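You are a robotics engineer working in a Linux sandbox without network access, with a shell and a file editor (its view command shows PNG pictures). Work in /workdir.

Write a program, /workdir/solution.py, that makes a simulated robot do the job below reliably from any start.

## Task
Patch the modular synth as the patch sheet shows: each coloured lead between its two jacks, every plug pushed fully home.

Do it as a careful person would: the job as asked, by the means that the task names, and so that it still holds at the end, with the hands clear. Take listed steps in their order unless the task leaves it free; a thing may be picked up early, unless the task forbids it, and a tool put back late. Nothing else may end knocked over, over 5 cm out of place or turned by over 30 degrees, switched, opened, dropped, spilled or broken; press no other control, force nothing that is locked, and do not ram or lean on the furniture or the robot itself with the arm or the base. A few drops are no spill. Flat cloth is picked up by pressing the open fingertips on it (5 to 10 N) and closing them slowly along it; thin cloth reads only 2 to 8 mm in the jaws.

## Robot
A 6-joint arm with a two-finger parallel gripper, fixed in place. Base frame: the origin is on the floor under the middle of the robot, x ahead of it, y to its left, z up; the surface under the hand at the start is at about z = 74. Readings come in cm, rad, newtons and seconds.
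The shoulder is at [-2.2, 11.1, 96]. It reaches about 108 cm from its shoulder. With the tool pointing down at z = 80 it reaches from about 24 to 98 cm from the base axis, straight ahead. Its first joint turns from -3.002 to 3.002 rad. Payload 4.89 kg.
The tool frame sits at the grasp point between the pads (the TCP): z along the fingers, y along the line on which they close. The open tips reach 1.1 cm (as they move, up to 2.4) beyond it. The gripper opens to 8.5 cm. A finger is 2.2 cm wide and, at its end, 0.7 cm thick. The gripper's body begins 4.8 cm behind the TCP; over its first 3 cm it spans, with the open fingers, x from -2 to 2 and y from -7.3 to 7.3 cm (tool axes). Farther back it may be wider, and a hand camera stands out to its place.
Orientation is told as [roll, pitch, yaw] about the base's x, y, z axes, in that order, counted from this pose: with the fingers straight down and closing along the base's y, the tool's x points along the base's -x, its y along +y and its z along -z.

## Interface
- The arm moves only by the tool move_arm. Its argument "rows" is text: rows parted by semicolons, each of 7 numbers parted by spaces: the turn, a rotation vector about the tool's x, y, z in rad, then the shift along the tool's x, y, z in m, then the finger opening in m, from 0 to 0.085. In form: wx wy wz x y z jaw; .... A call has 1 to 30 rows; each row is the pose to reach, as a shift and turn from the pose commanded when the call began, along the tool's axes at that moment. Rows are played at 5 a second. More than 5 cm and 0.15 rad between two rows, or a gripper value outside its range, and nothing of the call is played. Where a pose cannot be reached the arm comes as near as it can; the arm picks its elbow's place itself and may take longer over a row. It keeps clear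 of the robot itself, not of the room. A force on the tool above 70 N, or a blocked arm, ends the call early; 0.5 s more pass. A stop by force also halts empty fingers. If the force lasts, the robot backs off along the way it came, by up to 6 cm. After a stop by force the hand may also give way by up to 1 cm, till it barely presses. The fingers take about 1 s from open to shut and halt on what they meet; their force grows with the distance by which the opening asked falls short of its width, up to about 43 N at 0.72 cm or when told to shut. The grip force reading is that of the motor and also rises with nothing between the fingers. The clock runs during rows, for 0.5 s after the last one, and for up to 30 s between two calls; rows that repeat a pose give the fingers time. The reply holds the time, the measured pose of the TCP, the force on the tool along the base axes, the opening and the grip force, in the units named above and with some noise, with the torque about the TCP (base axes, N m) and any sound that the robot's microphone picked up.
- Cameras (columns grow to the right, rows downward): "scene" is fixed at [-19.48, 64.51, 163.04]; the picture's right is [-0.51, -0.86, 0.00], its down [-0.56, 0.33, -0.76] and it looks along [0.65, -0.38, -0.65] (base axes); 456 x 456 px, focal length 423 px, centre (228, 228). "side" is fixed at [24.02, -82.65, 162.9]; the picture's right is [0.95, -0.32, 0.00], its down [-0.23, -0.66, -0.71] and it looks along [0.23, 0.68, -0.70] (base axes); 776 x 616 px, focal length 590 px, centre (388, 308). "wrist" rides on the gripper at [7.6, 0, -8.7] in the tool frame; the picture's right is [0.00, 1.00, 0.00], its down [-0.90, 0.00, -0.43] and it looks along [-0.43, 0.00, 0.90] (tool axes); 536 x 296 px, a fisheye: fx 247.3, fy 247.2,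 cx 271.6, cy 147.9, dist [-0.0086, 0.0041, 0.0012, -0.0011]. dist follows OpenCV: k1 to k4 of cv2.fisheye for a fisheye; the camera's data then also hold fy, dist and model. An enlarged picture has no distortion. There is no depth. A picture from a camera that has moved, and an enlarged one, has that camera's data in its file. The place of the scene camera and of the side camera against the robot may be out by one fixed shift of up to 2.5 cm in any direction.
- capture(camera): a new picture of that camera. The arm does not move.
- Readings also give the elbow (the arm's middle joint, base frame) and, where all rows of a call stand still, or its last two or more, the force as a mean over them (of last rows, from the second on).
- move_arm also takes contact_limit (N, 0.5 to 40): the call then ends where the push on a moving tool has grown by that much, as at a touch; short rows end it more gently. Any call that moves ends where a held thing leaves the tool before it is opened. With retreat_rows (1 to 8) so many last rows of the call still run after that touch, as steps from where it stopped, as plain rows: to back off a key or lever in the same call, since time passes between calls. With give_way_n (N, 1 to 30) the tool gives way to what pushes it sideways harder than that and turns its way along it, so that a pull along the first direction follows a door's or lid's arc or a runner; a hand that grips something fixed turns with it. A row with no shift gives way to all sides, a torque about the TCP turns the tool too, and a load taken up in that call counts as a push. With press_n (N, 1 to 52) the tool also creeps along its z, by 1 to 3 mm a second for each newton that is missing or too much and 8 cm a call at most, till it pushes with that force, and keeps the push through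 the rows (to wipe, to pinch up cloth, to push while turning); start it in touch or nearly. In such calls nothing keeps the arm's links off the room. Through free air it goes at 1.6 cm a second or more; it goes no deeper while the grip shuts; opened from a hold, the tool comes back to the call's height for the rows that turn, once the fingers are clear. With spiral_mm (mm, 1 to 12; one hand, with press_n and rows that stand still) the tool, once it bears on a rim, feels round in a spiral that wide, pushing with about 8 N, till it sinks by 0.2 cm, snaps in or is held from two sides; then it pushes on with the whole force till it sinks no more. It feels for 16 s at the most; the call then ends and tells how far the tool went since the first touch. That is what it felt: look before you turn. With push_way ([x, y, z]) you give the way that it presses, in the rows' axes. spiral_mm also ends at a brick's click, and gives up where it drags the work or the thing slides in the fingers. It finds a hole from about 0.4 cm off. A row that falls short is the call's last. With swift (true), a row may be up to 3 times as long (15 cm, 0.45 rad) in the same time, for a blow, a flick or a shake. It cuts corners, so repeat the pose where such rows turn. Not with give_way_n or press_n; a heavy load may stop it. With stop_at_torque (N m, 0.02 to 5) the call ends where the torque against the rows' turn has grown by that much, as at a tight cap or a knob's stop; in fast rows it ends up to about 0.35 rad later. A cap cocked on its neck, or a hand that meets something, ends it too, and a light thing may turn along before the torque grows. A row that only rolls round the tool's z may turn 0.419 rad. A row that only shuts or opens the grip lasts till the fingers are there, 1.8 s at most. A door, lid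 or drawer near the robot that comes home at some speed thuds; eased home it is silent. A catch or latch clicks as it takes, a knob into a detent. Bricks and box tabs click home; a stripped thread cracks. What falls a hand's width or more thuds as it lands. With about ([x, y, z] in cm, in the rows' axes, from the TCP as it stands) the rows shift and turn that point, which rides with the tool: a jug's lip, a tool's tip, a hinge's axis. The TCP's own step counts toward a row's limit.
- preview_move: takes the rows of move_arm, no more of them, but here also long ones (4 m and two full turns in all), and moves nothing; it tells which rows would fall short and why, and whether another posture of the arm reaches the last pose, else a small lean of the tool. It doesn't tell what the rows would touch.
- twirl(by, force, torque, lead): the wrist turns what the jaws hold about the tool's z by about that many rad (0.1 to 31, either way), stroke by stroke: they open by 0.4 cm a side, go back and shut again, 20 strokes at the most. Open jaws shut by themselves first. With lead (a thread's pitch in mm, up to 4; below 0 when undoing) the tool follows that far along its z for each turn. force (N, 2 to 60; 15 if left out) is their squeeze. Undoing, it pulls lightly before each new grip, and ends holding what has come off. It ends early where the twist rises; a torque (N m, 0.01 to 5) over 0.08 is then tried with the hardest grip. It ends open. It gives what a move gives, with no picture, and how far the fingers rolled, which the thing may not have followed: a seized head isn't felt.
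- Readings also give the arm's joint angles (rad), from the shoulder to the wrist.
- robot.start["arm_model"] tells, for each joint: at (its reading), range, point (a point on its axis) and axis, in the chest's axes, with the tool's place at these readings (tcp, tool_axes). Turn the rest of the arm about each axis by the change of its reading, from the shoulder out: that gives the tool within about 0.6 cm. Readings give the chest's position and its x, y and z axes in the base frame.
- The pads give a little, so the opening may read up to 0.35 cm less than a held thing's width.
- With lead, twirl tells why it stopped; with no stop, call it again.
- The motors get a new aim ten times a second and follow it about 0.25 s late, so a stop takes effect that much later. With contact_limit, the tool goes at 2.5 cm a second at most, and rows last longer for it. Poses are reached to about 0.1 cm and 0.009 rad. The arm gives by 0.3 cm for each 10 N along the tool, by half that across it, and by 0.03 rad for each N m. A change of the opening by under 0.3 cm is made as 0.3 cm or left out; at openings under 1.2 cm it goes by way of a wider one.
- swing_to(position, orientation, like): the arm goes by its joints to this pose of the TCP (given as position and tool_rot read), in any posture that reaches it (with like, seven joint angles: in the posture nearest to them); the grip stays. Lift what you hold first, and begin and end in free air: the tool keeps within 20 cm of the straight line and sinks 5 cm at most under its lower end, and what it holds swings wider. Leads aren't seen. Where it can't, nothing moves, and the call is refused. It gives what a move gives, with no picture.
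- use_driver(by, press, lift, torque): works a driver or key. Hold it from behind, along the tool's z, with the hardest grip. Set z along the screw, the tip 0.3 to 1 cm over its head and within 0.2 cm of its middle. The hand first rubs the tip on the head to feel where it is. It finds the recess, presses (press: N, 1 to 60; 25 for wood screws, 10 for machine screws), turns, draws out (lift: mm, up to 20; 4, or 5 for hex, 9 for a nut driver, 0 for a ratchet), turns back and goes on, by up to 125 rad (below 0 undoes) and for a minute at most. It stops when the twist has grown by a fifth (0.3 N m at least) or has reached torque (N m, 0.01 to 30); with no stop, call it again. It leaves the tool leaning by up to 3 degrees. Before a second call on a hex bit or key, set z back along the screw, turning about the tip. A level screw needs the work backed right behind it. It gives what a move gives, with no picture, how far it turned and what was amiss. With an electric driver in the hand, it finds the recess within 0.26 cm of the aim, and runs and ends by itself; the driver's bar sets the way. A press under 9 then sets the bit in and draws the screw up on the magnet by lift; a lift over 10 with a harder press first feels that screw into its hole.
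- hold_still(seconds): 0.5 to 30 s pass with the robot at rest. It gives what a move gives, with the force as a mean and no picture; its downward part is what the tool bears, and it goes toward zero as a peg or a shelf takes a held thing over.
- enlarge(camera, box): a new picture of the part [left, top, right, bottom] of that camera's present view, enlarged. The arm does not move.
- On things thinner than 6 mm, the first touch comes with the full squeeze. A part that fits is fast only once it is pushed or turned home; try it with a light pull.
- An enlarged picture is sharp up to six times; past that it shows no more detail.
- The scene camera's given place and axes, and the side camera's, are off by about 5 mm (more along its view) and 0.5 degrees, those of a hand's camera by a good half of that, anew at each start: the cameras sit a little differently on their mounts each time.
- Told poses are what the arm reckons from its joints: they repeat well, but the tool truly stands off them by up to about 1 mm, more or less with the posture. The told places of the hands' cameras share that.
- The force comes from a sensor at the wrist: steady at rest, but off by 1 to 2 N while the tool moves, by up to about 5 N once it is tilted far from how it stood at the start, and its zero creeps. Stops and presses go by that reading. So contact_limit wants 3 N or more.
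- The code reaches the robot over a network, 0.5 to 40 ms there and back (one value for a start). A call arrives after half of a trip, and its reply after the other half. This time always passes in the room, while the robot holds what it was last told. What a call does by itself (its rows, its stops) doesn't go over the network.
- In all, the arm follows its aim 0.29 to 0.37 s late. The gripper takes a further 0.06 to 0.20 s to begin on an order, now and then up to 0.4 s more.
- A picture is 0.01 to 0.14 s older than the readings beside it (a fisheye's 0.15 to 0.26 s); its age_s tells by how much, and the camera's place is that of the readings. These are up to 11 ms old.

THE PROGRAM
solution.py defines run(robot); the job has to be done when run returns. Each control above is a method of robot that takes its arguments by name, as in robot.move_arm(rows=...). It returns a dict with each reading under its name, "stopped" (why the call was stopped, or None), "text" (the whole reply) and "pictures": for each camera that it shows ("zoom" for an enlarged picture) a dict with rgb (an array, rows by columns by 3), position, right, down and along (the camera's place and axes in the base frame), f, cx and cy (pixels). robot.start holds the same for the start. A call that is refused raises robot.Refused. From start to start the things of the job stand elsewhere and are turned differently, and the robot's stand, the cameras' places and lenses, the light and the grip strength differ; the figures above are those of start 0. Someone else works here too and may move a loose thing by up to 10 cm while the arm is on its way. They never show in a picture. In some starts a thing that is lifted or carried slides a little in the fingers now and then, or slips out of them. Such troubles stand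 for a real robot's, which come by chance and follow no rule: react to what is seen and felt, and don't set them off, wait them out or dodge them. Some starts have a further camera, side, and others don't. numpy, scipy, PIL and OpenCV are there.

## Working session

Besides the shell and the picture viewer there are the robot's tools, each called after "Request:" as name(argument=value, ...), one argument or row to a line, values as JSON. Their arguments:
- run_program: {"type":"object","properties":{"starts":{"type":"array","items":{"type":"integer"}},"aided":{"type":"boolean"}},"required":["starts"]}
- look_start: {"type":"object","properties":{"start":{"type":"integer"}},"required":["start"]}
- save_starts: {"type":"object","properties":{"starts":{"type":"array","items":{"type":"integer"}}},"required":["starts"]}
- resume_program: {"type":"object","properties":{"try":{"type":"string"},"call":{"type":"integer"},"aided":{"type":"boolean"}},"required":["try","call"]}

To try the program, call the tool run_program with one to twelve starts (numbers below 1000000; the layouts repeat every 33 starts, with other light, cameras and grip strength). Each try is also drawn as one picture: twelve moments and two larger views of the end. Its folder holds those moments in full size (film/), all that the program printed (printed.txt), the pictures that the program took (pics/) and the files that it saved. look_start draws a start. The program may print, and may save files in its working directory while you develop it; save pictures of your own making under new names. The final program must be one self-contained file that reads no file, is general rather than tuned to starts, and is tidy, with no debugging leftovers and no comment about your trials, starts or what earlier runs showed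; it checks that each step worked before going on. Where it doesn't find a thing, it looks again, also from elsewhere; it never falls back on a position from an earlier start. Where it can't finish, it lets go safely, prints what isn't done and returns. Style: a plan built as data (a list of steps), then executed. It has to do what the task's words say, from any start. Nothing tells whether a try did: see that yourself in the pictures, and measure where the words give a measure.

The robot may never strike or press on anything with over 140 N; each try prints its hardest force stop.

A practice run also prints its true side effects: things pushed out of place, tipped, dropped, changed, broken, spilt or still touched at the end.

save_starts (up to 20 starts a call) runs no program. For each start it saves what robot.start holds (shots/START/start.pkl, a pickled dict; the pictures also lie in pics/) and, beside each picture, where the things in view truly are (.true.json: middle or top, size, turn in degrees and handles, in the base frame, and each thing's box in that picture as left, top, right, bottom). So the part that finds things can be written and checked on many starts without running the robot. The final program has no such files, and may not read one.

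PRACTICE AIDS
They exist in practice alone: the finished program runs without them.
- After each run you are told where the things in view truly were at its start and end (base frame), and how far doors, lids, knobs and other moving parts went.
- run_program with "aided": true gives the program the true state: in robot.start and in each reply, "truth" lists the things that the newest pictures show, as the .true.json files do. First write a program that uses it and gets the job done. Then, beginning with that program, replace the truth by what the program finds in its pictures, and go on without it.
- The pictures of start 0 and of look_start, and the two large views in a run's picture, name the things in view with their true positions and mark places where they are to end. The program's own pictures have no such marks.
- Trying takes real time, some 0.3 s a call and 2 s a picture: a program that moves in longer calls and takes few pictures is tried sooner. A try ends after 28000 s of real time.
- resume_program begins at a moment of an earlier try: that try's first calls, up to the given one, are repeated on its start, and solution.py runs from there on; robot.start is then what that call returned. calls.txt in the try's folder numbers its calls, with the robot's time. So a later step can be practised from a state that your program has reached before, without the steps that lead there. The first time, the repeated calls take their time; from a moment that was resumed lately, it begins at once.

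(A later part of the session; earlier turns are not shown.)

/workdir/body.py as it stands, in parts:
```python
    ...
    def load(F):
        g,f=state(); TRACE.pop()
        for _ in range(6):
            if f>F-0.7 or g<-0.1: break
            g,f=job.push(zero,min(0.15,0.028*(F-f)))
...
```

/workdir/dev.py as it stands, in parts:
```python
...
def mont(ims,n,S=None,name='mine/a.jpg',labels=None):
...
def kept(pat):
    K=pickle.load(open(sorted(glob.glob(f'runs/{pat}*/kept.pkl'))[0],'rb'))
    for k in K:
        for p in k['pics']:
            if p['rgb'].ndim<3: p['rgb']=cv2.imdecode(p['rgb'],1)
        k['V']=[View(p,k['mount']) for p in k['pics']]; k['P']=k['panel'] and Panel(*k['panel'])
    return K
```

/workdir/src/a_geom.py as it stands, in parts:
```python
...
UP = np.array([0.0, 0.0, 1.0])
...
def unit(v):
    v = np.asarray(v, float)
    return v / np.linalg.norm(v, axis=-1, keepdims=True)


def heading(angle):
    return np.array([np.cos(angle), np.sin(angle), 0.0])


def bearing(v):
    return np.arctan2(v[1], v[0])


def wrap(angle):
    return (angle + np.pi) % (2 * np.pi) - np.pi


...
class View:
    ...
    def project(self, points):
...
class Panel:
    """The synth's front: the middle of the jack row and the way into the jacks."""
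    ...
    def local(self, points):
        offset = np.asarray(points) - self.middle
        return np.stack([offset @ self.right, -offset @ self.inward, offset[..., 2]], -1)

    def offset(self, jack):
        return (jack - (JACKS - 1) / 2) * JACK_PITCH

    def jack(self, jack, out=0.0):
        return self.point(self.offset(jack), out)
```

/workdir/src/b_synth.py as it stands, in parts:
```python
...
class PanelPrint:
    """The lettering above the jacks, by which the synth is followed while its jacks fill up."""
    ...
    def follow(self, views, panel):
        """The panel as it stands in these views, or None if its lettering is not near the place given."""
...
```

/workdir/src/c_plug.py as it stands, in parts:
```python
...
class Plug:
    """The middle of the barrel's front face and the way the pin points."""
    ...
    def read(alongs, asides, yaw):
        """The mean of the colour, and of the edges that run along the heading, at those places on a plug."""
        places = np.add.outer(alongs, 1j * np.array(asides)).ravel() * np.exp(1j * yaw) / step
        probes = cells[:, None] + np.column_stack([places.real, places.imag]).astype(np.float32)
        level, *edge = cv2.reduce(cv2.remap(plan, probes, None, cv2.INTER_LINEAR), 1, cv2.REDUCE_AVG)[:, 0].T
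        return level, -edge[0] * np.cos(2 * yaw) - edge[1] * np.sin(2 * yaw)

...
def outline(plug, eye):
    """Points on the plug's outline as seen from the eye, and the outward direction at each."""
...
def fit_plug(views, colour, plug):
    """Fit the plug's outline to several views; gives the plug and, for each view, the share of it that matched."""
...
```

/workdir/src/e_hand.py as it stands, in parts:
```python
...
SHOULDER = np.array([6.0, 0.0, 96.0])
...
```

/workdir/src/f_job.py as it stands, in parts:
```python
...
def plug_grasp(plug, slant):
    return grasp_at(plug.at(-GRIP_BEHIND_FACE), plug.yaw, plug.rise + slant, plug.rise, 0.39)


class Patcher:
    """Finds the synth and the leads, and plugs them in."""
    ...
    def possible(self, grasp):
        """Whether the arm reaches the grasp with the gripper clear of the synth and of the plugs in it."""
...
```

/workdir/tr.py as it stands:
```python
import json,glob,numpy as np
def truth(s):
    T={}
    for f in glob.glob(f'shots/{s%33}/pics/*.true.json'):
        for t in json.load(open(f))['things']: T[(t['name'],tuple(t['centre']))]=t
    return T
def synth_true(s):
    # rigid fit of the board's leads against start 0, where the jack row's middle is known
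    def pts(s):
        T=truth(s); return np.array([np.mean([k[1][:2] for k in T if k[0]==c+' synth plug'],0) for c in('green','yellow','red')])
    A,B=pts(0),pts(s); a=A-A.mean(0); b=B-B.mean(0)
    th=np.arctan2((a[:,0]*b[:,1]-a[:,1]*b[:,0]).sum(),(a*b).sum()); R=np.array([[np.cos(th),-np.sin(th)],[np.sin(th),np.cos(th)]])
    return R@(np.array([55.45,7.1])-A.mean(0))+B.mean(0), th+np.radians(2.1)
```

```bash
cd /workdir; for s in 58 49 62 51 46 57 61 64; do echo == $s $(stat -c %y runs/020_start$s/solution.py | cut -c12-19) $(stat -c %y runs/020_start$s/printed.txt | cut -c12-19); grep -E "TROUBLE|FINAL|rake|SHORT|haul" runs/020_start$s/log.txt | grep -v "^#" | cut -c1-170 | head -9; done
```

```text
== 58 20:49:17 21:36:50
rake -30.00 stopped in row 13: the force on the tool changed by as much as was asked; the commanded pose now lies on the row's line, as far along as the tool got [0.10 -0
raked 14.17 None
FINAL [0 -0.01] [1 0.01] [2 0.01] [3 -0.00] [5 0.02] [7 -0.03] [8 0.03] [9 0.02] [10 0.00] [11 -0.01] [12 -0.01] [13 -0.01] [14 -0.02] [15 -0.04]
== 49 20:49:39 21:54:13
rake -22.00 stopped in row 10: the force on the tool changed by as much as was asked; the commanded pose now lies on the row's line, as far along as the tool got [-0.01 -
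raked 11.49 None
rake -22.00 stopped in row 10: the force on the tool changed by as much as was asked; the commanded pose now lies on the row's line, as far along as the tool got [0.03 -0
raked 11.51 None
rake -22.00 stopped in row 10: the force on the tool changed by as much as was asked; the commanded pose now lies on the row's line, as far along as the tool got [0.01 -0
raked 11.47 None
rake -22.00 stopped in row 10: the force on the tool changed by as much as was asked; the commanded pose now lies on the row's line, as far along as the tool got [0.02 -0
raked 11.50 None
rake -22.00 stopped in row 10: the force on the tool changed by as much as was asked; the commanded pose now lies on the row's line, as far along as the tool got [-0.04 0
== 62 20:49:17 21:56:43
rake -22.00 stopped in row 10: the force on the tool changed by as much as was asked; the commanded pose now lies on the row's line, as far along as the tool got [0.02 -0
raked 11.16 None
rake -22.00 stopped in row 11: the force on the tool changed by as much as was asked; the commanded pose now lies on the row's line, as far along as the tool got [0.05 -0
raked 11.12 None
rake -22.00 stopped in row 11: the force on the tool changed by as much as was asked; the commanded pose now lies on the row's line, as far along as the tool got [0.04 -0
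raked 11.11 None
rake -22.00 stopped in row 10: the force on the tool changed by as much as was asked; the commanded pose now lies on the row's line, as far along as the tool got [-0.07 0
raked 11.17 None
rake -22.00 stopped in row 10: the force on the tool changed by as much as was asked; the commanded pose now lies on the row's line, as far along as the tool got [0.06 0.
== 51 20:49:17 21:36:23
FINAL [0 -0.02] [1 -0.01] [2 0.01] [3 0.01] [5 -0.01] [7 0.00] [8 -0.01] [9 -0.01] [10 -0.01] [11 0.00] [12 -0.01] [13 0.00] [14 0.00] [15 -0.00]
== 46 20:49:39 21:38:53
rake -16.00 stopped in row 14: the force on the tool changed by as much as was asked; the commanded pose now lies on the row's line, as far along as the tool got [0.03 0.
raked 9.26 None
FINAL [0 -0.01] [1 0.00] [2 -0.00] [3 -0.00] [5 -0.01] [7 -0.01] [8 -0.02] [9 -0.02] [10 -0.03] [11 -0.02] [12 -0.01] [13 -0.02] [14 -0.02] [15 -0.18]
== 57 20:49:16 21:36:17
TROUBLE purple 11 the purple lead was not found
TROUBLE yellow 10 the yellow plug is no longer where it was seen
TROUBLE orange 9 the orange lead was not found
rake -16.00 stopped in row 13: the force on the tool changed by as much as was asked; the commanded pose now lies on the row's line, as far along as the tool got [0.05 -0
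raked 9.18 None
FINAL [0 0.02] [1 0.03] [2 0.01] [3 -0.00] [5 0.03] [7 0.02] [8 0.02] [9 0.02] [10 0.02] [11 0.02] [12 0.02] [13 0.00] [14 -0.02] [15 0.03]
== 61 20:49:39 21:36:41
rake -20.00 stopped in row 10: the force on the tool changed by as much as was asked; the commanded pose now lies on the row's line, as far along as the tool got [-0.03 0
raked 10.09 None
FINAL [0 -0.04] [1 -0.21] [2 -0.02] [3 -0.02] [5 -0.00] [7 0.04] [8 -0.01] [9 -0.01] [10 -0.01] [11 -0.00] [12 0.01] [13 0.00] [14 0.00] [15 0.01]
== 64 20:49:36 21:37:49
TROUBLE pink 15 the pink plug is no longer where it was seen
FINAL [0 -0.01] [1 -0.00] [2 0.03] [3 0.01] [5 0.02] [7 0.03] [8 0.04] [9 0.03] [10 0.02] [11 0.03] [12 0.02] [13 0.03] [14 0.00] [15 -0.00]
```

```bash
cd /workdir && grep -n -m3 -B4 -A3 "^rake " runs/020_start49/log.txt | cut -c1-260 | head -24;  grep -m1 -B2 -A1 "^rake " runs/020_start62/log.txt | cut -c1-260; for s in 58 46 57 61; do grep -m1 -B1 -A8 "^rake " runs/020_start$s/log.txt | grep -E "^(orange|blue|rake)" | sed 's/stopped in.*got//' | cut -c1-200; done; ls runs/020_start49/film
```

```text
229-GAP 3 [2 -0.03] [3 -0.12]
230-# 77 wide 1156.70 call 542
231-# 78 nearorange 1162.20 call 546
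232-orange [[56.99 -5.24 -10.16] [-8.47 0.04] [1.00 1.00]] [[61.13 -4.62 -10.16] [-8.40 0.39] [1.00 1.00]]
233:rake -22.00 stopped in row 10: the force on the tool changed by as much as was asked; the commanded pose now lies on the row's line, as far along as the tool got [-0.01 -0.02 0.91]
234-raked 11.49 None
235-# 79 raked 1182.80 call 552
236-# 80 check 1195.60 call 559
--
238-GAP 12 [11 -0.01] [13 -0.02]
239-# 81 wide 1201.30 call 562
240-# 82 nearorange 1206.40 call 566
241-orange [[56.97 -5.29 -10.22] [-8.49 0.14] [1.00 1.00]] [[61.12 -4.67 -10.22] [-8.38 0.28] [1.00 1.00]]
242:rake -22.00 stopped in row 10: the force on the tool changed by as much as was asked; the commanded pose now lies on the row's line, as far along as the tool got [0.03 -0.00 0.97]
243-raked 11.51 None
244-# 83 raked 1227.10 call 572
245-# 84 check 1239.80 call 579
--
247-GAP 12 [11 0.03] [13 0.03]
248-# 85 wide 1245.60 call 582
249-# 86 nearorange 1251.30 call 586
250-orange [[56.99 -5.19 -10.08] [-8.90 0.27] [1.00 1.00]] [[61.08 -4.58 -10.08] [-8.38 0.56] [1.00 1.00]]
251:rake -22.00 stopped in row 10: the force on the tool changed by as much as was asked; the commanded pose now lies on the row's line, as far along as the tool got [0.01 -0.03 0.86]
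252-raked 11.47 None
# 67 nearorange 984.20 call 463
orange [[54.47 -9.82 -10.13] [9.23 0.33] [1.00 1.00]] [[50.33 -9.17 -10.15] [9.13 0.09] [1.00 1.00]]
rake -22.00 stopped in row 10: the force on the tool changed by as much as was asked; the commanded pose now lies on the row's line, as far along as the tool got [0.02 -0.11 0.89]
raked 11.16 None
orange [[62.76 -12.96 -10.01] [8.01 0.76] [1.00 0.89]] [[58.63 -12.40 -10.06] [7.78 0.31] [1.00 0.82]]
rake -30.00  [0.10 -0.11 -0.00]
raked 14.17 None
orange [[49.20 -2.25 -10.38] [63.51 -1.01] [1.00 1.00]]
blue [[-55.26 -18.22 -10.16] [-6.21 0.63] [1.00 1.00]] [[-59.43 -18.69 -10.19] [-6.34 0.70] [1.00 1.00]]
rake -16.00  [0.03 0.01 -0.06]
raked 9.26 None
blue [[-47.68 -14.79 -10.17] [-33.49 0.22] [1.00 1.00]]
blue [[-61.41 -14.37 -10.26] [-17.68 0.69] [1.00 1.00]] [[-57.40 -13.11 -10.28] [-17.57 0.46] [1.00 1.00]]
rake -16.00  [0.05 -0.03 0.09]
raked 9.18 None
blue [[-50.36 -7.96 -10.30] [-51.30 -0.03] [1.00 1.00]]
rake -20.00  [-0.03 0.03 0.88]
raked 10.09 None
blue [[-58.18 -6.50 -10.18] [34.42 0.10] [1.00 1.00]] [[-61.66 -4.14 -10.20] [34.36 0.09] [1.00 1.00]]
00_0s.png
01_72s.png
02_159s.png
03_259s.png
04_402s.png
05_808s.png
06_998s.png
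07_1375s.png
08_1699s.png
09_2090s.png
10_2865s.png
11_3025s.png
```

```bash
cd /workdir && grep -B9 -A8 TROUBLE runs/020_start57/log.txt | cut -c1-170; echo =====; grep -B6 -A10 TROUBLE runs/020_start64/log.txt | cut -c1-170
```

```text
width 0.96 [-1.57 -0.00 1.94] [-1.00 -0.00 -0.00]
press 13 0.69:-1,6.0,2 0.48:-3,9.8,2 0.34:-1,11.0,1 0.12:-1,11.4,0 -0.04:-1,8.6,1 -0.08:-1,8.4,0 -0.11:-0,11.9,1
# 23 check 331.00 call 161
panel moved [0.01 -0.08] 0.11
GAP 13 [13 0.04] [14 0.02]
# 24 wide 336.80 call 164
# 25 nearpurple 342.70 call 168
purple [[33.62 9.27 -9.26] [-75.79 0.33] [1.00 1.00]]
option 0.00 16
TROUBLE purple 11 the purple lead was not found
# 26 trouble 342.70 call 169
# 27 check 349.60 call 174
panel moved [0.00 0.02] -0.01
GAP 11
# 28 wide 354.90 call 177
# 29 nearpurple 361.10 call 181
purple [[33.62 9.24 -9.31] [-75.79 0.06] [1.00 1.00]]
option 0.00 0
--
# 51 check 710.50 call 342
panel moved [0.01 -0.04] -0.16
GAP 1 [1 -0.01]
# 52 wide 715.70 call 345
# 53 nearyellow 722.80 call 349
yellow [[-43.46 9.42 -9.25] [77.01 -0.33] [1.00 1.00]]
option 0.00 0
# 54 lastyellow 727.80 call 352
last look [1.00 1.00 0.32] [0.00 0.00 -0.01] 0.10
TROUBLE yellow 10 the yellow plug is no longer where it was seen
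# 55 trouble 727.80 call 353
# 56 check 734.50 call 358
panel moved [-0.00 -0.02] 0.09
GAP 10 [11 -0.01]
# 57 wide 741.00 call 361
# 58 nearyellow 748.40 call 365
yellow [[-43.48 9.35 -9.26] [76.90 -0.10] [1.00 1.00]]
option 0.00 0
--
width 0.96 [-1.65 -0.00 1.91] [-1.00 -0.00 0.00]
press 12 0.66:-4,8.3,2 0.44:-2,9.9,2 0.26:-2,10.6,1 0.07:-1,8.9,-0 -0.10:-1,9.4,0 -0.12:-1,9.7,0
# 80 check 1084.60 call 527
panel moved [0.02 -0.08] 0.05
GAP 12 [11 0.01] [12 0.00] [13 0.03]
# 81 wide 1089.00 call 530
# 82 nearorange 1095.20 call 534
orange [[30.69 8.72 -9.28] [-65.94 -0.12] [1.00 0.86]]
option 0.00 377
TROUBLE orange 9 the orange lead was not found
# 83 trouble 1095.20 call 535
# 84 check 1104.30 call 540
panel moved [-0.01 0.02] -0.00
GAP 9 [8 0.01] [10 -0.01]
# 85 wide 1109.20 call 543
# 86 nearorange 1115.80 call 547
orange [[30.70 8.68 -9.28] [-65.98 -0.47] [1.00 1.00]]
option 0.00 16
=====
# 12 nearpink 84.40 call 48
pink [[38.66 14.17 -9.40] [-89.79 -0.78] [1.00 1.00]] [[38.66 9.97 -9.38] [-89.81 -0.48] [1.00 1.00]]
option 0.00 0
option 0.00 0
# 13 lastpink 89.70 call 51
last look [1.00 1.00 0.11] [-0.00 -0.01 0.01] 0.73
TROUBLE pink 15 the pink plug is no longer where it was seen
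# 14 trouble 89.70 call 52
# 15 check 96.70 call 57
panel moved [-0.02 -0.03] -0.04
GAP 15
# 16 wide 102.00 call 60
# 17 nearpink 109.90 call 64
pink [[38.66 14.20 -9.32] [-89.85 -0.25] [1.00 1.00]] [[38.66 10.00 -9.31] [-89.89 -0.40] [1.00 1.00]]
option 0.00 0
option 0.00 0
# 18 lastpink 115.30 call 67
```

```bash
cd /workdir && cat > m.py <<'EOF'
# python3 m.py NCOLS run:idx,idx run:idx ...
exec(open('dev.py').read())
ims=[];L=[]
for a in sys.argv[2:]:
    r,ix=a.split(':'); K=kept(r)
    for i in ix.split(','):
        k=K[int(i)]
        for p in k['pics']: ims.append(p['rgb']); L.append(f"{r[-2:]} {i} {k['name']}")
mont(ims,int(sys.argv[1]),labels=L)
EOF
python3 m.py 4 020_start57:25,54,59,82,86 020_start64:13,18 020_start49:79 020_start62:68
```

```text
(no output)
```

View /workdir/mine/a.jpg

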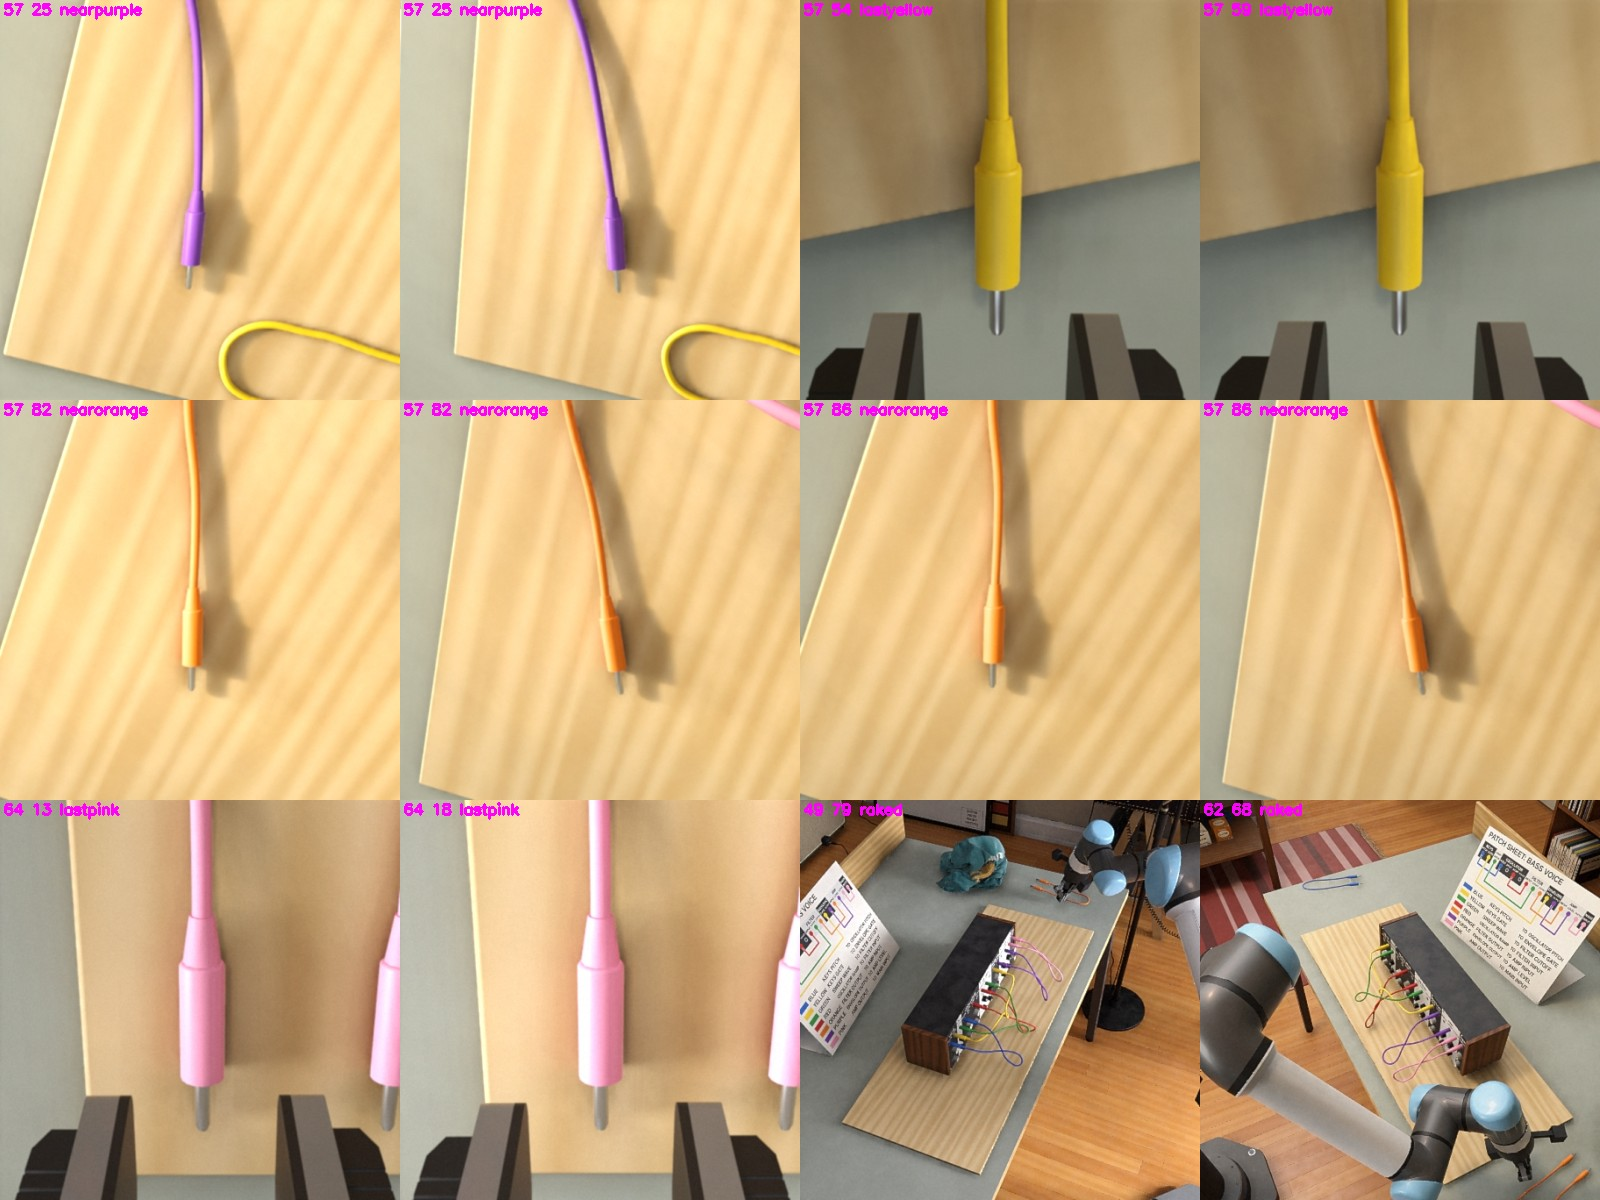

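```bash
cd /workdir && cat tr.py; cat lay.py | head -30; python3 - <<'EOF'
import json,glob
for f in sorted(glob.glob('/workdir/shots/16/pics/*true.json')+glob.glob('/workdir/shots/16/*true.json'))[:1]:
    d=json.load(open(f)); print(f); print(json.dumps(d)[:900])
EOF
```

```text
import json,glob,numpy as np
def truth(s):
    T={}
    for f in glob.glob(f'shots/{s%33}/pics/*.true.json'):
        for t in json.load(open(f))['things']: T[(t['name'],tuple(t['centre']))]=t
    return T
def synth_true(s):
    # rigid fit of the board's leads against start 0, where the jack row's middle is known
    def pts(s):
        T=truth(s); return np.array([np.mean([k[1][:2] for k in T if k[0]==c+' synth plug'],0) for c in('green','yellow','red')])
    A,B=pts(0),pts(s); a=A-A.mean(0); b=B-B.mean(0)
    th=np.arctan2((a[:,0]*b[:,1]-a[:,1]*b[:,0]).sum(),(a*b).sum()); R=np.array([[np.cos(th),-np.sin(th)],[np.sin(th),np.cos(th)]])
    return R@(np.array([55.45,7.1])-A.mean(0))+B.mean(0), th+np.radians(2.1)
import json,glob,numpy as np
for s in range(33):
    T={}
    for f in glob.glob(f'shots/{s}/pics/*.true.json'):
        for t in json.load(open(f))['things']:
            T[(t['name'],tuple(t['centre']))]=t
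    out=[]
    L={k[0].split()[0]:np.array(k[1]) for k in T if 'lead' in k[0]}
    d=L['green']-L['yellow']; yaw=np.degrees(np.arctan2(d[1],d[0]))-90
    for c in ('blue','orange','yellow','green'):
        P=np.array([k[1] for k in T if k[0]==c+' synth plug']); m=P.mean(0); d=m-L[c]
        out.append(f"{c} r{np.hypot(P[:,0],P[:,1]).max():.0f} z{m[2]:.1f} dir{np.degrees(np.arctan2(d[1],d[0]))-yaw:.0f} rel{(np.degrees(np.arctan2(d[1],d[0])-np.arctan2(m[1],m[0]))+180)%360-180:.0f}")
    print(s,f'yaw{yaw:.1f}',' | '.join(out))
/workdir/shots/16/pics/000_scene.true.json
{"time_s": 0.0, "things": [{"name": "blue synth lead", "centre": [10.5, 85.8, 74.2], "corners": [[7.7, 79.8, 74.2], [16.9, 91.0, 74.5], [13.5, 93.4, 74.5], [5.7, 81.2, 74.2]], "top_z": 74.5, "box": [55, 349, 112, 403]}, {"name": "blue synth plug", "centre": [14.9, 95.3, 74.5], "size": [1.0, 1.0, 5.1], "yaw": 98.0, "tilt": 90, "foot_top_z": [74.0, 75.0], "box": [42, 349, 57, 364]}, {"name": "blue synth plug", "centre": [18.3, 92.9, 74.5], "size": [1.0, 1.0, 5.1], "yaw": 54.0, "tilt": 90, "foot_top_z": [74.0, 75.0], "box": [58, 336, 73, 350]}, {"name": "yellow synth lead", "centre": [88.8, 21.6, 75.1], "corners": [[85.9, 16.2, 75.1], [95.9, 25.8, 75.4], [92.9, 28.7, 75.4], [83.2, 18.3, 75.1]], "top_z": 75.4, "box": [322, 146, 364, 172]}, {"name": "yellow synth plug", "centre": [97.5, 27.4, 75.4], "size": [1.0, 1.0, 5.1], "yaw": -32.0, "tilt": 90, "foot_top_z": [74.9, 75.9], "box": [319, 14
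```

```bash
cd /workdir && cat > t8.py <<'EOF'
exec(open('dev.py').read())
def plugs_true(s,c):
    T=truth(s); P=np.array([k[1] for k in T if k[0]==c+' synth plug']); L=np.array([k[1] for k in T if k[0]==c+' synth lead'][0])
    d=P[0]-P[1]; a=unit(np.cross(d*[1,1,0],UP)); a*=np.sign(a@(P.mean(0)-L))
    return [Plug(p+a*0.55,a) for p in P],L
job=Patcher.__new__(Patcher)
for s in range(33):
    m,th=synth_true(s); job.panel=Panel([*m,84.7],th)
    for c in ('blue','orange','yellow','green'):
        pl,L=plugs_true(s,c); res=[]
        for p in pl:
            row=[]
            for turn in (0,12):
                best=None
                for sl in range(0,46,1):
                    if any(job.possible(plug_grasp(Plug(p.face,heading(p.yaw+np.radians(t))),np.radians(sl))) for t in (turn,-turn)): best=sl;break
                row.append(best)
            res.append((round(np.linalg.norm((p.middle-SHOULDER)[:2]),1),int(np.degrees(wrap(p.yaw-bearing(p.middle-SHOULDER)))),*row))
        if all(r[2] is None or r[2]>0 for r in res): print(s,c,sorted(res,key=lambda r:r[0]))
EOF
python3 t8.py | sed 's/np.float64//g'
```

```text
0 blue [((94.8), -12, 8, 7), ((95.8), -15, 10, 10)]
1 blue [((93.5), -2, 5, 5), ((93.8), -4, 5, 5)]
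5 blue [((96.8), -1, 12, 12), ((97.0), -4, 12, 12)]
5 orange [((100.9), 76, None, None), ((105.1), 77, None, None)]
5 yellow [((93.6), 27, 5, 5), ((95.6), 30, 11, 9)]
7 orange [((92.7), 9, 3, 3), ((93.5), 12, 5, 4)]Traceback (most recent call last):
  File "/workdir/t8.py", line 10, in <module>
    pl,L=plugs_true(s,c); res=[]
         ~~~~~~~~~~^^^^^
  File "/workdir/t8.py", line 4, in plugs_true
    d=P[0]-P[1]; a=unit(np.cross(d*[1,1,0],UP)); a*=np.sign(a@(P.mean(0)-L))
           ~^^^
IndexError: index 1 is out of bounds for axis 0 with size 1
```

```bash
cd /workdir && sed -i "s/        pl,L=plugs_true(s,c); res=\[\]/        try: pl,L=plugs_true(s,c); res=[]\n        except IndexError: print(s,c,'?'); continue/" t8.py && python3 t8.py | sed 's/np.float64//g'
```

```text
0 blue [((94.8), -12, 8, 7), ((95.8), -15, 10, 10)]
1 blue [((93.5), -2, 5, 5), ((93.8), -4, 5, 5)]
5 blue [((96.8), -1, 12, 12), ((97.0), -4, 12, 12)]
5 orange [((100.9), 76, None, None), ((105.1), 77, None, None)]
5 yellow [((93.6), 27, 5, 5), ((95.6), 30, 11, 9)]
7 orange [((92.7), 9, 3, 3), ((93.5), 12, 5, 4)]
8 yellow ?
10 blue [((91.9), -4, 1, 1), ((92.3), -7, 2, 2)]
10 green ?
11 blue [((92.7), -38, 4, 3), ((95.4), -40, 12, 10)]
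11 orange [((92.3), 53, 3, 2), ((95.7), 54, 17, 12)]
13 blue [((96.0), -44, 15, 12), ((99.0), -46, 27, 21)]
14 orange [((92.5), 30, 3, 2), ((94.7), 32, 8, 7)]
16 blue [((93.0), -27, 4, 3), ((95.1), -30, 9, 8)]
16 orange [((98.3), 30, 18, 16), ((100.5), 32, 25, 22)]
16 yellow ?
18 blue [((93.9), -4, 5, 5), ((94.3), -6, 6, 6)]
19 blue [((91.6), -63, 1, 0), ((95.4), -64, 23, 14)]
20 blue [((93.5), -24, 5, 4), ((95.4), -26, 10, 9)]
21 blue [((91.9), -2, 1, 1), ((91.9), 0, 1, 1)]
23 orange [((95.2), 21, 9, 8), ((96.9), 24, 13, 12)]
24 blue [((95.8), -51, 16, 12), ((99.1), -53, None, 24)]
24 orange [((93.0), 9, 3, 3), ((93.8), 12, 5, 5)]
25 orange [((100.9), 51, None, 28), ((104.2), 52, None, None)]
26 orange [((92.2), 3, 2, 2), ((92.5), 5, 2, 2)]
26 green [((94.1), -27, 7, 6), ((96.1), -29, 12, 11)]
28 blue [((97.0), -11, 13, 12), ((97.9), -13, 15, 14)]
29 blue [((96.5), -51, 19, 14), ((99.8), -52, None, 26)]
29 orange [((97.9), 44, 21, 17), ((100.9), 46, None, 27)]
29 yellow [((93.4), 26, 5, 4), ((95.3), 28, 10, 9)]
30 blue [((92.6), -32, 3, 2), ((94.9), -34, 9, 8)]
30 green [((94.1), -27, 7, 6), ((96.1), -29, 12, 11)]
31 orange [((97.1), 20, 14, 13), ((98.7), 23, 18, 16)]
32 blue [((93.1), -39, 5, 4), ((95.8), -41, 13, 11)]
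```

```bash
cd /workdir && for s in 58 49 62 51 46 57 61 64; do awk -v s=$s '/^# /{k=$2} /^GAP/{n=split($0,a,"["); for(i=2;i<=n;i++){split(a[i],b," "); g=b[2]+0; if(g<-0.06||g>0.06) print s,k,b[1],g}}' runs/020_start$s/log.txt; done | head -40; grep -h "^press" runs/020_start{58,51,46}/log.txt | cut -c1-150
```

```text
49 76 3 -0.12
62 129 10 -0.07
62 167 15 -0.19
62 213 15 -0.15
62 254 11 -0.11
62 259 15 -0.16
46 100 15 -0.18
61 58 1 0.08
61 68 1 0.07
61 74 1 0.07
61 93 1 -0.21
press 15 0.66:-1,6.3,2 0.33:-0,4.7,-0 0.02:-1,4.1,1 -0.06:-1,9.0,2 -0.12:0,9.4,3
press 14 0.63:1,6.1,1 0.34:2,6.0,-0 0.04:1,5.7,-0 -0.07:1,8.2,1 -0.11:1,10.5,1
press 13 0.64:-1,8.3,2 0.27:-0,3.4,-0 0.13:-1,8.5,-0 0.09:-1,13.1,0
press 11 0.61:-1,6.9,1 0.28:-0,3.6,0 0.04:-0,6.4,0 0.01:-0,10.5,0 -0.03:-0,10.8,-0 -0.04:0,10.5,-0 -0.08:-1,12.0,1
press 5 0.66:-0,9.3,2 0.38:1,9.5,0 0.16:-0,8.7,-0 -0.03:0,9.3,0 -0.07:0,11.4,1 -0.10:0,11.1,1 -0.13:-1,10.7,1
press 7 0.65:-0,7.0,2 0.29:1,5.3,2 0.05:0,6.4,-0 0.03:-0,10.8,-0 -0.00:1,10.6,-0 -0.03:1,11.5,-0 -0.06:0,11.4,0 -0.10:-0,12.3,0
press 1 0.65:2,5.7,1 0.40:1,8.2,2 0.18:2,7.6,0 -0.06:1,8.1,0 -0.10:1,10.8,2 -0.16:0,12.5,3
press 10 0.65:2,6.0,1 0.40:2,8.2,0 0.11:2,5.8,-0 -0.05:2,9.6,-0 -0.08:2,10.6,0 -0.11:0,11.4,0
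press 2 0.68:1,8.3,2 0.31:1,4.5,1 0.10:2,8.3,2 0.08:2,10.0,0 0.05:1,12.4,1
press 8 0.68:-1,8.9,1 0.49:1,6.4,-0 0.20:1,7.6,-0 0.10:0,12.4,0
press 0 0.61:1,4.9,1 0.27:1,3.8,0 -0.02:2,5.8,0 -0.06:-0,9.2,4 -0.17:-1,8.7,1
press 3 0.65:3,6.4,2 0.41:2,7.8,0 0.14:2,7.2,-0 0.04:2,10.1,0 0.00:0,12.0,0
press 12 0.56:-1,4.3,1 0.20:1,2.1,-0 -0.10:1,5.0,-0 -0.11:0,11.0,0
press 9 0.56:0,6.5,1 0.18:0,3.0,1 -0.01:0,7.6,1 -0.03:0,9.5,-0 -0.07:1,11.4,0 -0.09:-1,11.6,0
press 15 0.67:2,5.6,1 0.30:1,5.2,-0 0.01:1,6.3,-0 -0.08:1,8.9,1 -0.16:1,9.8,1
press 14 0.67:1,6.7,1 0.33:0,6.3,2 0.07:1,6.3,0 -0.01:0,9.1,1 -0.04:1,13.0,1
press 13 0.68:1,6.9,1 0.41:2,7.2,-0 0.11:0,6.6,0 0.06:1,11.4,0 0.04:0,12.4,-0
press 11 0.53:-0,5.6,1 0.17:2,4.4,-0 -0.04:1,7.2,-0 -0.06:1,11.2,0 -0.08:-0,11.3,0 -0.10:0,11.4,0 -0.11:1,13.0,0
press 5 0.77:3,7.0,1 0.53:2,9.8,1 0.29:2,8.4,0 0.16:2,11.1,2 0.12:2,13.9,1
press 7 0.64:2,6.0,3 0.34:3,5.4,2 0.05:2,6.6,2 0.03:2,8.2,2 -0.00:2,12.4,2
press 1 0.72:2,5.7,2 0.47:2,7.3,2 0.16:1,7.0,-0 0.10:2,13.8,0
press 10 0.62:2,4.6,1 0.29:2,3.5,0 0.00:1,3.7,-0 -0.02:0,11.2,2 -0.04:1,10.7,0 -0.06:-0,12.4,0
press 2 0.63:2,6.4,2 0.32:3,5.6,0 0.10:1,7.8,0 0.08:0,12.6,0
press 8 0.67:2,5.9,1 0.34:3,5.4,0 0.06:2,4.8,0 0.04:2,12.3,1
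press 0 0.62:1,5.6,1 0.31:2,3.9,0 -0.00:1,5.2,-0 -0.03:1,8.5,-0 -0.08:1,10.6,0 -0.14:0,10.8,0
press 3 0.74:2,6.3,2 0.50:2,8.7,0 0.30:2,9.6,0 0.10:1,9.8,0 0.06:2,12.7,1
press 12 0.67:2,5.8,1 0.35:1,5.9,-0 0.05:3,5.8,-0 0.01:3,8.3,0 -0.00:1,11.2,0 -0.03:1,13.0,1
press 9 0.55:1,4.9,3 0.22:2,4.6,1 -0.05:2,5.4,1 -0.07:1,11.0,2 -0.09:2,10.8,-0 -0.11:1,12.0,0
press 15 0.59:1,5.2,1 0.29:1,5.8,1 -0.02:0,6.0,1 -0.05:-1,9.2,2 -0.10:0,10.8,2
press 14 0.61:1,4.1,1 0.27:1,3.2,2 0.01:1,4.8,2 -0.03:1,10.4,1 -0.05:1,9.7,1 -0.09:0,10.0,1 -0.14:0,11.9,1
press 13 0.60:-1,5.8,1 0.37:1,7.9,1 0.03:2,4.8,0 -0.12:1,6.3,1
press 11 0.59:1,6.3,1 0.22:1,3.5,-0 0.02:0,7.4,-0 -0.00:1,10.4,-0 -0.03:1,10.4,0 -0.05:0,12.4,-0
press 5 0.69:2,3.5,1 0.47:2,6.3,-0 0.13:1,5.2,-0 -0.03:1,10.1,0 -0.06:1,10.2,1 -0.09:1,10.6,1 -0.11:1,12.0,1
press 7 0.66:2,7.6,2 0.43:2,9.1,1 0.19:2,9.2,-1 -0.03:2,7.6,-0 -0.06:1,10.4,-0 -0.09:0,9.9,-0 -0.12:1,12.0,-0
press 2 0.68:2,4.1,1 0.31:3,4.8,0 0.03:2,6.6,0 0.01:2,8.9,1 -0.02:2,10.8,1 -0.05:1,10.4,-1 -0.08:-0,10.1,-0 -0.11:1,11.5,-0
press 8 0.65:2,6.6,2 0.38:4,7.4,0 0.09:2,7.4,0 -0.04:2,7.9,0 -0.06:1,10.3,-0 -0.08:1,10.7,0 -0.14:0,10.8,0
press 1 0.69:3,7.7,2 0.44:4,9.6,2 0.21:2,7.9,-0 0.05:2,11.3,0 0.02:2,12.1,-0
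press 10 0.73:1,8.4,3 0.53:3,10.6,0 0.29:2,8.8,0 0.08:2,10.0,-0 0.06:1,10.6,0 0.03:0,12.4,0
press 0 0.74:3,8.9,2 0.52:4,9.7,0 0.34:2,8.6,0 0.05:3,9.1,0 0.00:2,9.6,0 -0.04:2,10.0,0 -0.10:1,11.3,1 -0.14:-0,9.9,0
press 3 0.66:3,7.1,2 0.47:4,8.4,2 0.28:3,9.4,1 0.01:2,9.8,0 -0.11:2,8.5,0
press 12 0.64:2,6.2,2 0.40:1,7.6,2 0.20:2,9.4,-0 -0.05:0,10.1,-0 -0.15:0,8.1,-0
press 9 0.66:2,4.4,1 0.28:2,4.8,0 0.03:2,6.5,0 0.00:2,10.6,1 -0.03:1,9.3,-0 -0.03:1,11.6,-0
```

```bash
cd /workdir && cat > t9.py <<'EOF'
exec(open('dev.py').read())
PAT={'blue': [0, 3], 'yellow': [1, 10], 'green': [2, 8], 'red': [5, 7], 'orange': [9, 12], 'purple': [11, 13], 'pink': [14, 15]}
COL={j:c for c in PAT for j in PAT[c]}
ims=[];L=[]
for run,i,j in [(49,76,3),(62,167,15),(46,100,15),(61,58,1),(61,93,1),(61,94,1)]:
    K=kept(f'020_start{run}'); r=[k for k in K if k['name']=='ref'][-1]; k=K[i]; pr=PanelPrint(r['V'],r['P'])
    P=pr.follow(k['V'],k['P']); jack=P.jack(j)
    fits=[fit_plug(k['V'],COL[j],Plug(jack-o*P.inward,P.inward)) for o in (0.1,0.6,1.1)]
    print(run,i,j,[(P.local(p.face).round(2)-[P.offset(j),0,0],np.degrees([wrap(p.yaw-P.yaw),p.rise]).round(1),m.round(2)) for p,m in fits])
    p,m=max(fits,key=lambda f:f[1].mean())
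    for v in k['V']:
        c=v.project(P.jack(j,1.3)); s=5; R=55
        im=cv2.warpAffine(v.rgb,np.float32([[s,0,s*(R-c[0])],[0,s,s*(R-c[1])]]),(2*R*s,2*R*s),flags=cv2.INTER_CUBIC)
        for u in v.project(outline(p,v.position)[0]): cv2.circle(im,tuple(((u-c+R)*s).astype(int)),2,(0,255,255),-1)
        cv2.circle(im,tuple(((v.project(jack)-c+R)*s).astype(int)),3,(255,0,0),-1)
        ims.append(im); L.append(f'{run} {i} {j}')
mont(ims,4,labels=L)
EOF
python3 t9.py | sed 's/array//g'
```

```text
49 76 3 [(([-0.015, -0.04 , -0.11 ]), ([-0. ,  0.2]), ([1.  , 0.79])), (([-0.015, -0.12 , -0.11 ]), ([-0.2,  0. ]), ([0.93, 0.89])), (([-0.015, -0.04 , -0.11 ]), ([-0. ,  0.2]), ([1.  , 0.79]))]
62 167 15 [(([ 0.015, -0.19 , -0.13 ]), ([-1., -0.]), ([0.96, 1.  ])), (([-0.025,  1.08 , -0.11 ]), ([0.7, 2.7]), ([0.39, 0.46])), (([-0.025,  1.49 , -0.04 ]), ([ 0.5, 14.9]), ([0.46, 0.46]))]
46 100 15 [(([-0.075, -0.03 ,  0.01 ]), ([-0.7,  0.6]), ([0.96, 0.96])), (([-0.075, -0.18 ,  0.02 ]), ([-0.7,  0.8]), ([1.  , 0.96])), (([-0.075, -0.03 ,  0.01 ]), ([-0.7,  0.6]), ([0.96, 0.96]))]
61 58 1 [(([0.015, 0.08 , 0.04 ]), ([0.8, 1.1]), ([1., 1.])), (([0.015, 0.08 , 0.04 ]), ([0.8, 1.1]), ([1., 1.])), (([0.015, 0.08 , 0.04 ]), ([0.8, 1.1]), ([1., 1.]))]
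61 93 1 [(([-0.005,  0.12 , -0.07 ]), ([ 1.4, -0.7]), ([0.79, 1.  ])), (([-0.025, -0.38 , -0.08 ]), ([ 1.8, -1.1]), ([0.79, 0.64])), (([-0.015, -0.21 , -0.1  ]), ([ 1.6, -2.1]), ([0.96, 0.86]))]
61 94 1 [(([-0.015,  0.05 , -0.08 ]), ([1.2, 0.7]), ([1., 1.])), (([-0.015,  0.05 , -0.08 ]), ([1.2, 0.7]), ([1., 1.])), (([-0.015,  0.05 , -0.08 ]), ([1.2, 0.7]), ([1., 1.]))]
```

View /workdir/mine/a.jpg

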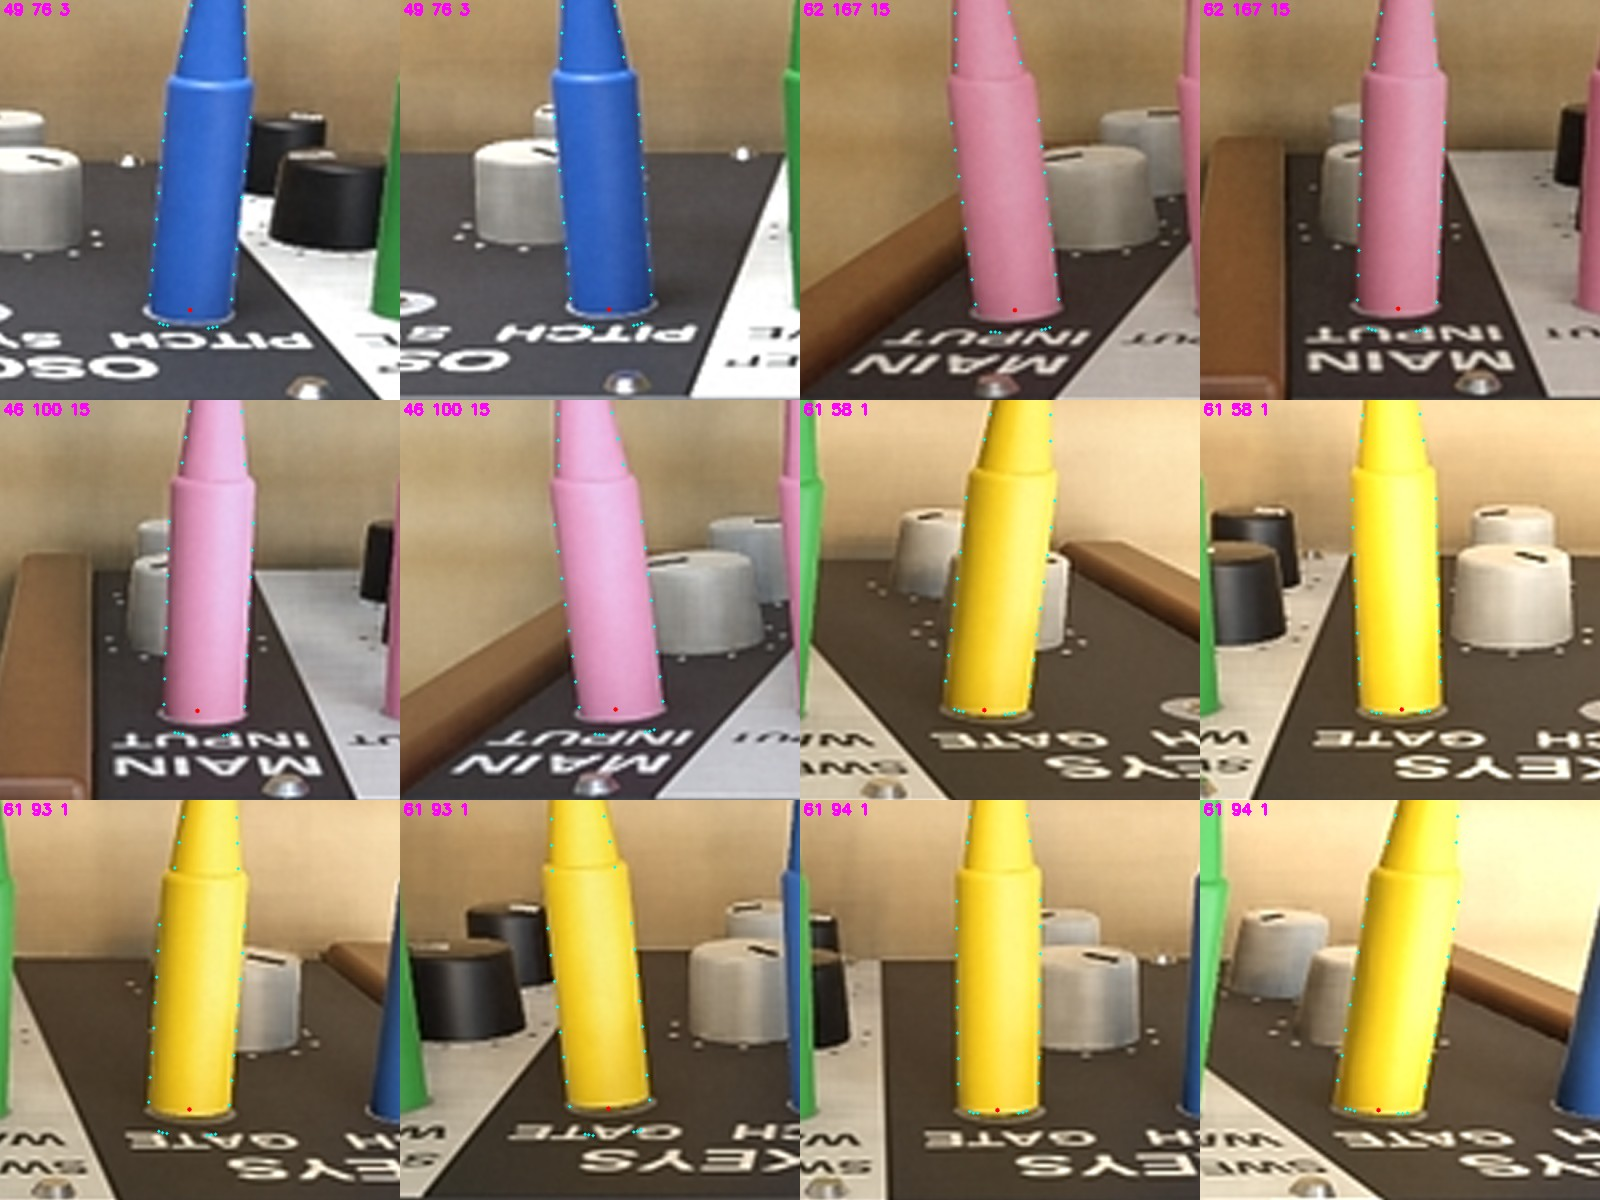

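```bash
cd /workdir && grep -B3 -A4 "^press 1 " runs/020_start61/log.txt | cut -c1-200; for s in 58 49 62 51 46 57 61 64; do echo $s $(grep -c "^press" runs/020_start$s/log.txt) $(grep "^panel moved" runs/020_start$s/log.txt | tr -d '[]' | awk '{a+=$3;b+=$4;c+=$5} END{print a,b,c}'); done; grep -h "^GAP" runs/020_start*/log.txt | grep -o "\[[0-9]* [-0-9.]*\]" | tr -d '[]' | awk '{h[$2]++} END{for(k in h) print k,h[k]}' | sort -g | tr '\n' ';'
```

```text
slip [-0.02 -0.01] -0.31 2
enter 0.00 1.50:-1,0.4,-0 1.21:-0,0.6,-1 1.03:0,1.9,-1 0.89:-0,5.1,-0 0.68:1,5.7,0 0.51:1,9.3,2
width 0.93 [-1.58 0.00 1.93] [-1.00 -0.00 0.01]
press 1 0.65:2,7.1,1 0.34:2,8.8,2 0.07:1,7.0,2 -0.10:0,8.0,1
# 46 check 723.50 call 327
panel moved [0.00 -0.08] -0.13
GAP 1 [1 0.05]
# 47 wide 728.40 call 330
58 14 -0.04 -0.9 -0.21
49 12 -0.09 -0.79 0.36
62 12 0.01 -0.66 0.04
51 14 -0.04 -0.77 0.1
46 14 -0.05 -0.9 -0.23
57 14 0.23 -0.84 0.26
61 14 0.05 -0.75 0.24
64 14 -0.08 -0.8 0.04
-0.21 1;-0.19 1;-0.18 1;-0.16 1;-0.15 1;-0.12 1;-0.11 1;-0.07 1;-0.05 3;-0.04 8;-0.03 23;-0.02 57;-0.01 80;-0.00 59;0.00 56;0.01 100;0.02 92;0.03 42;0.04 22;0.05 9;0.06 5;0.07 2;0.08 1;
```

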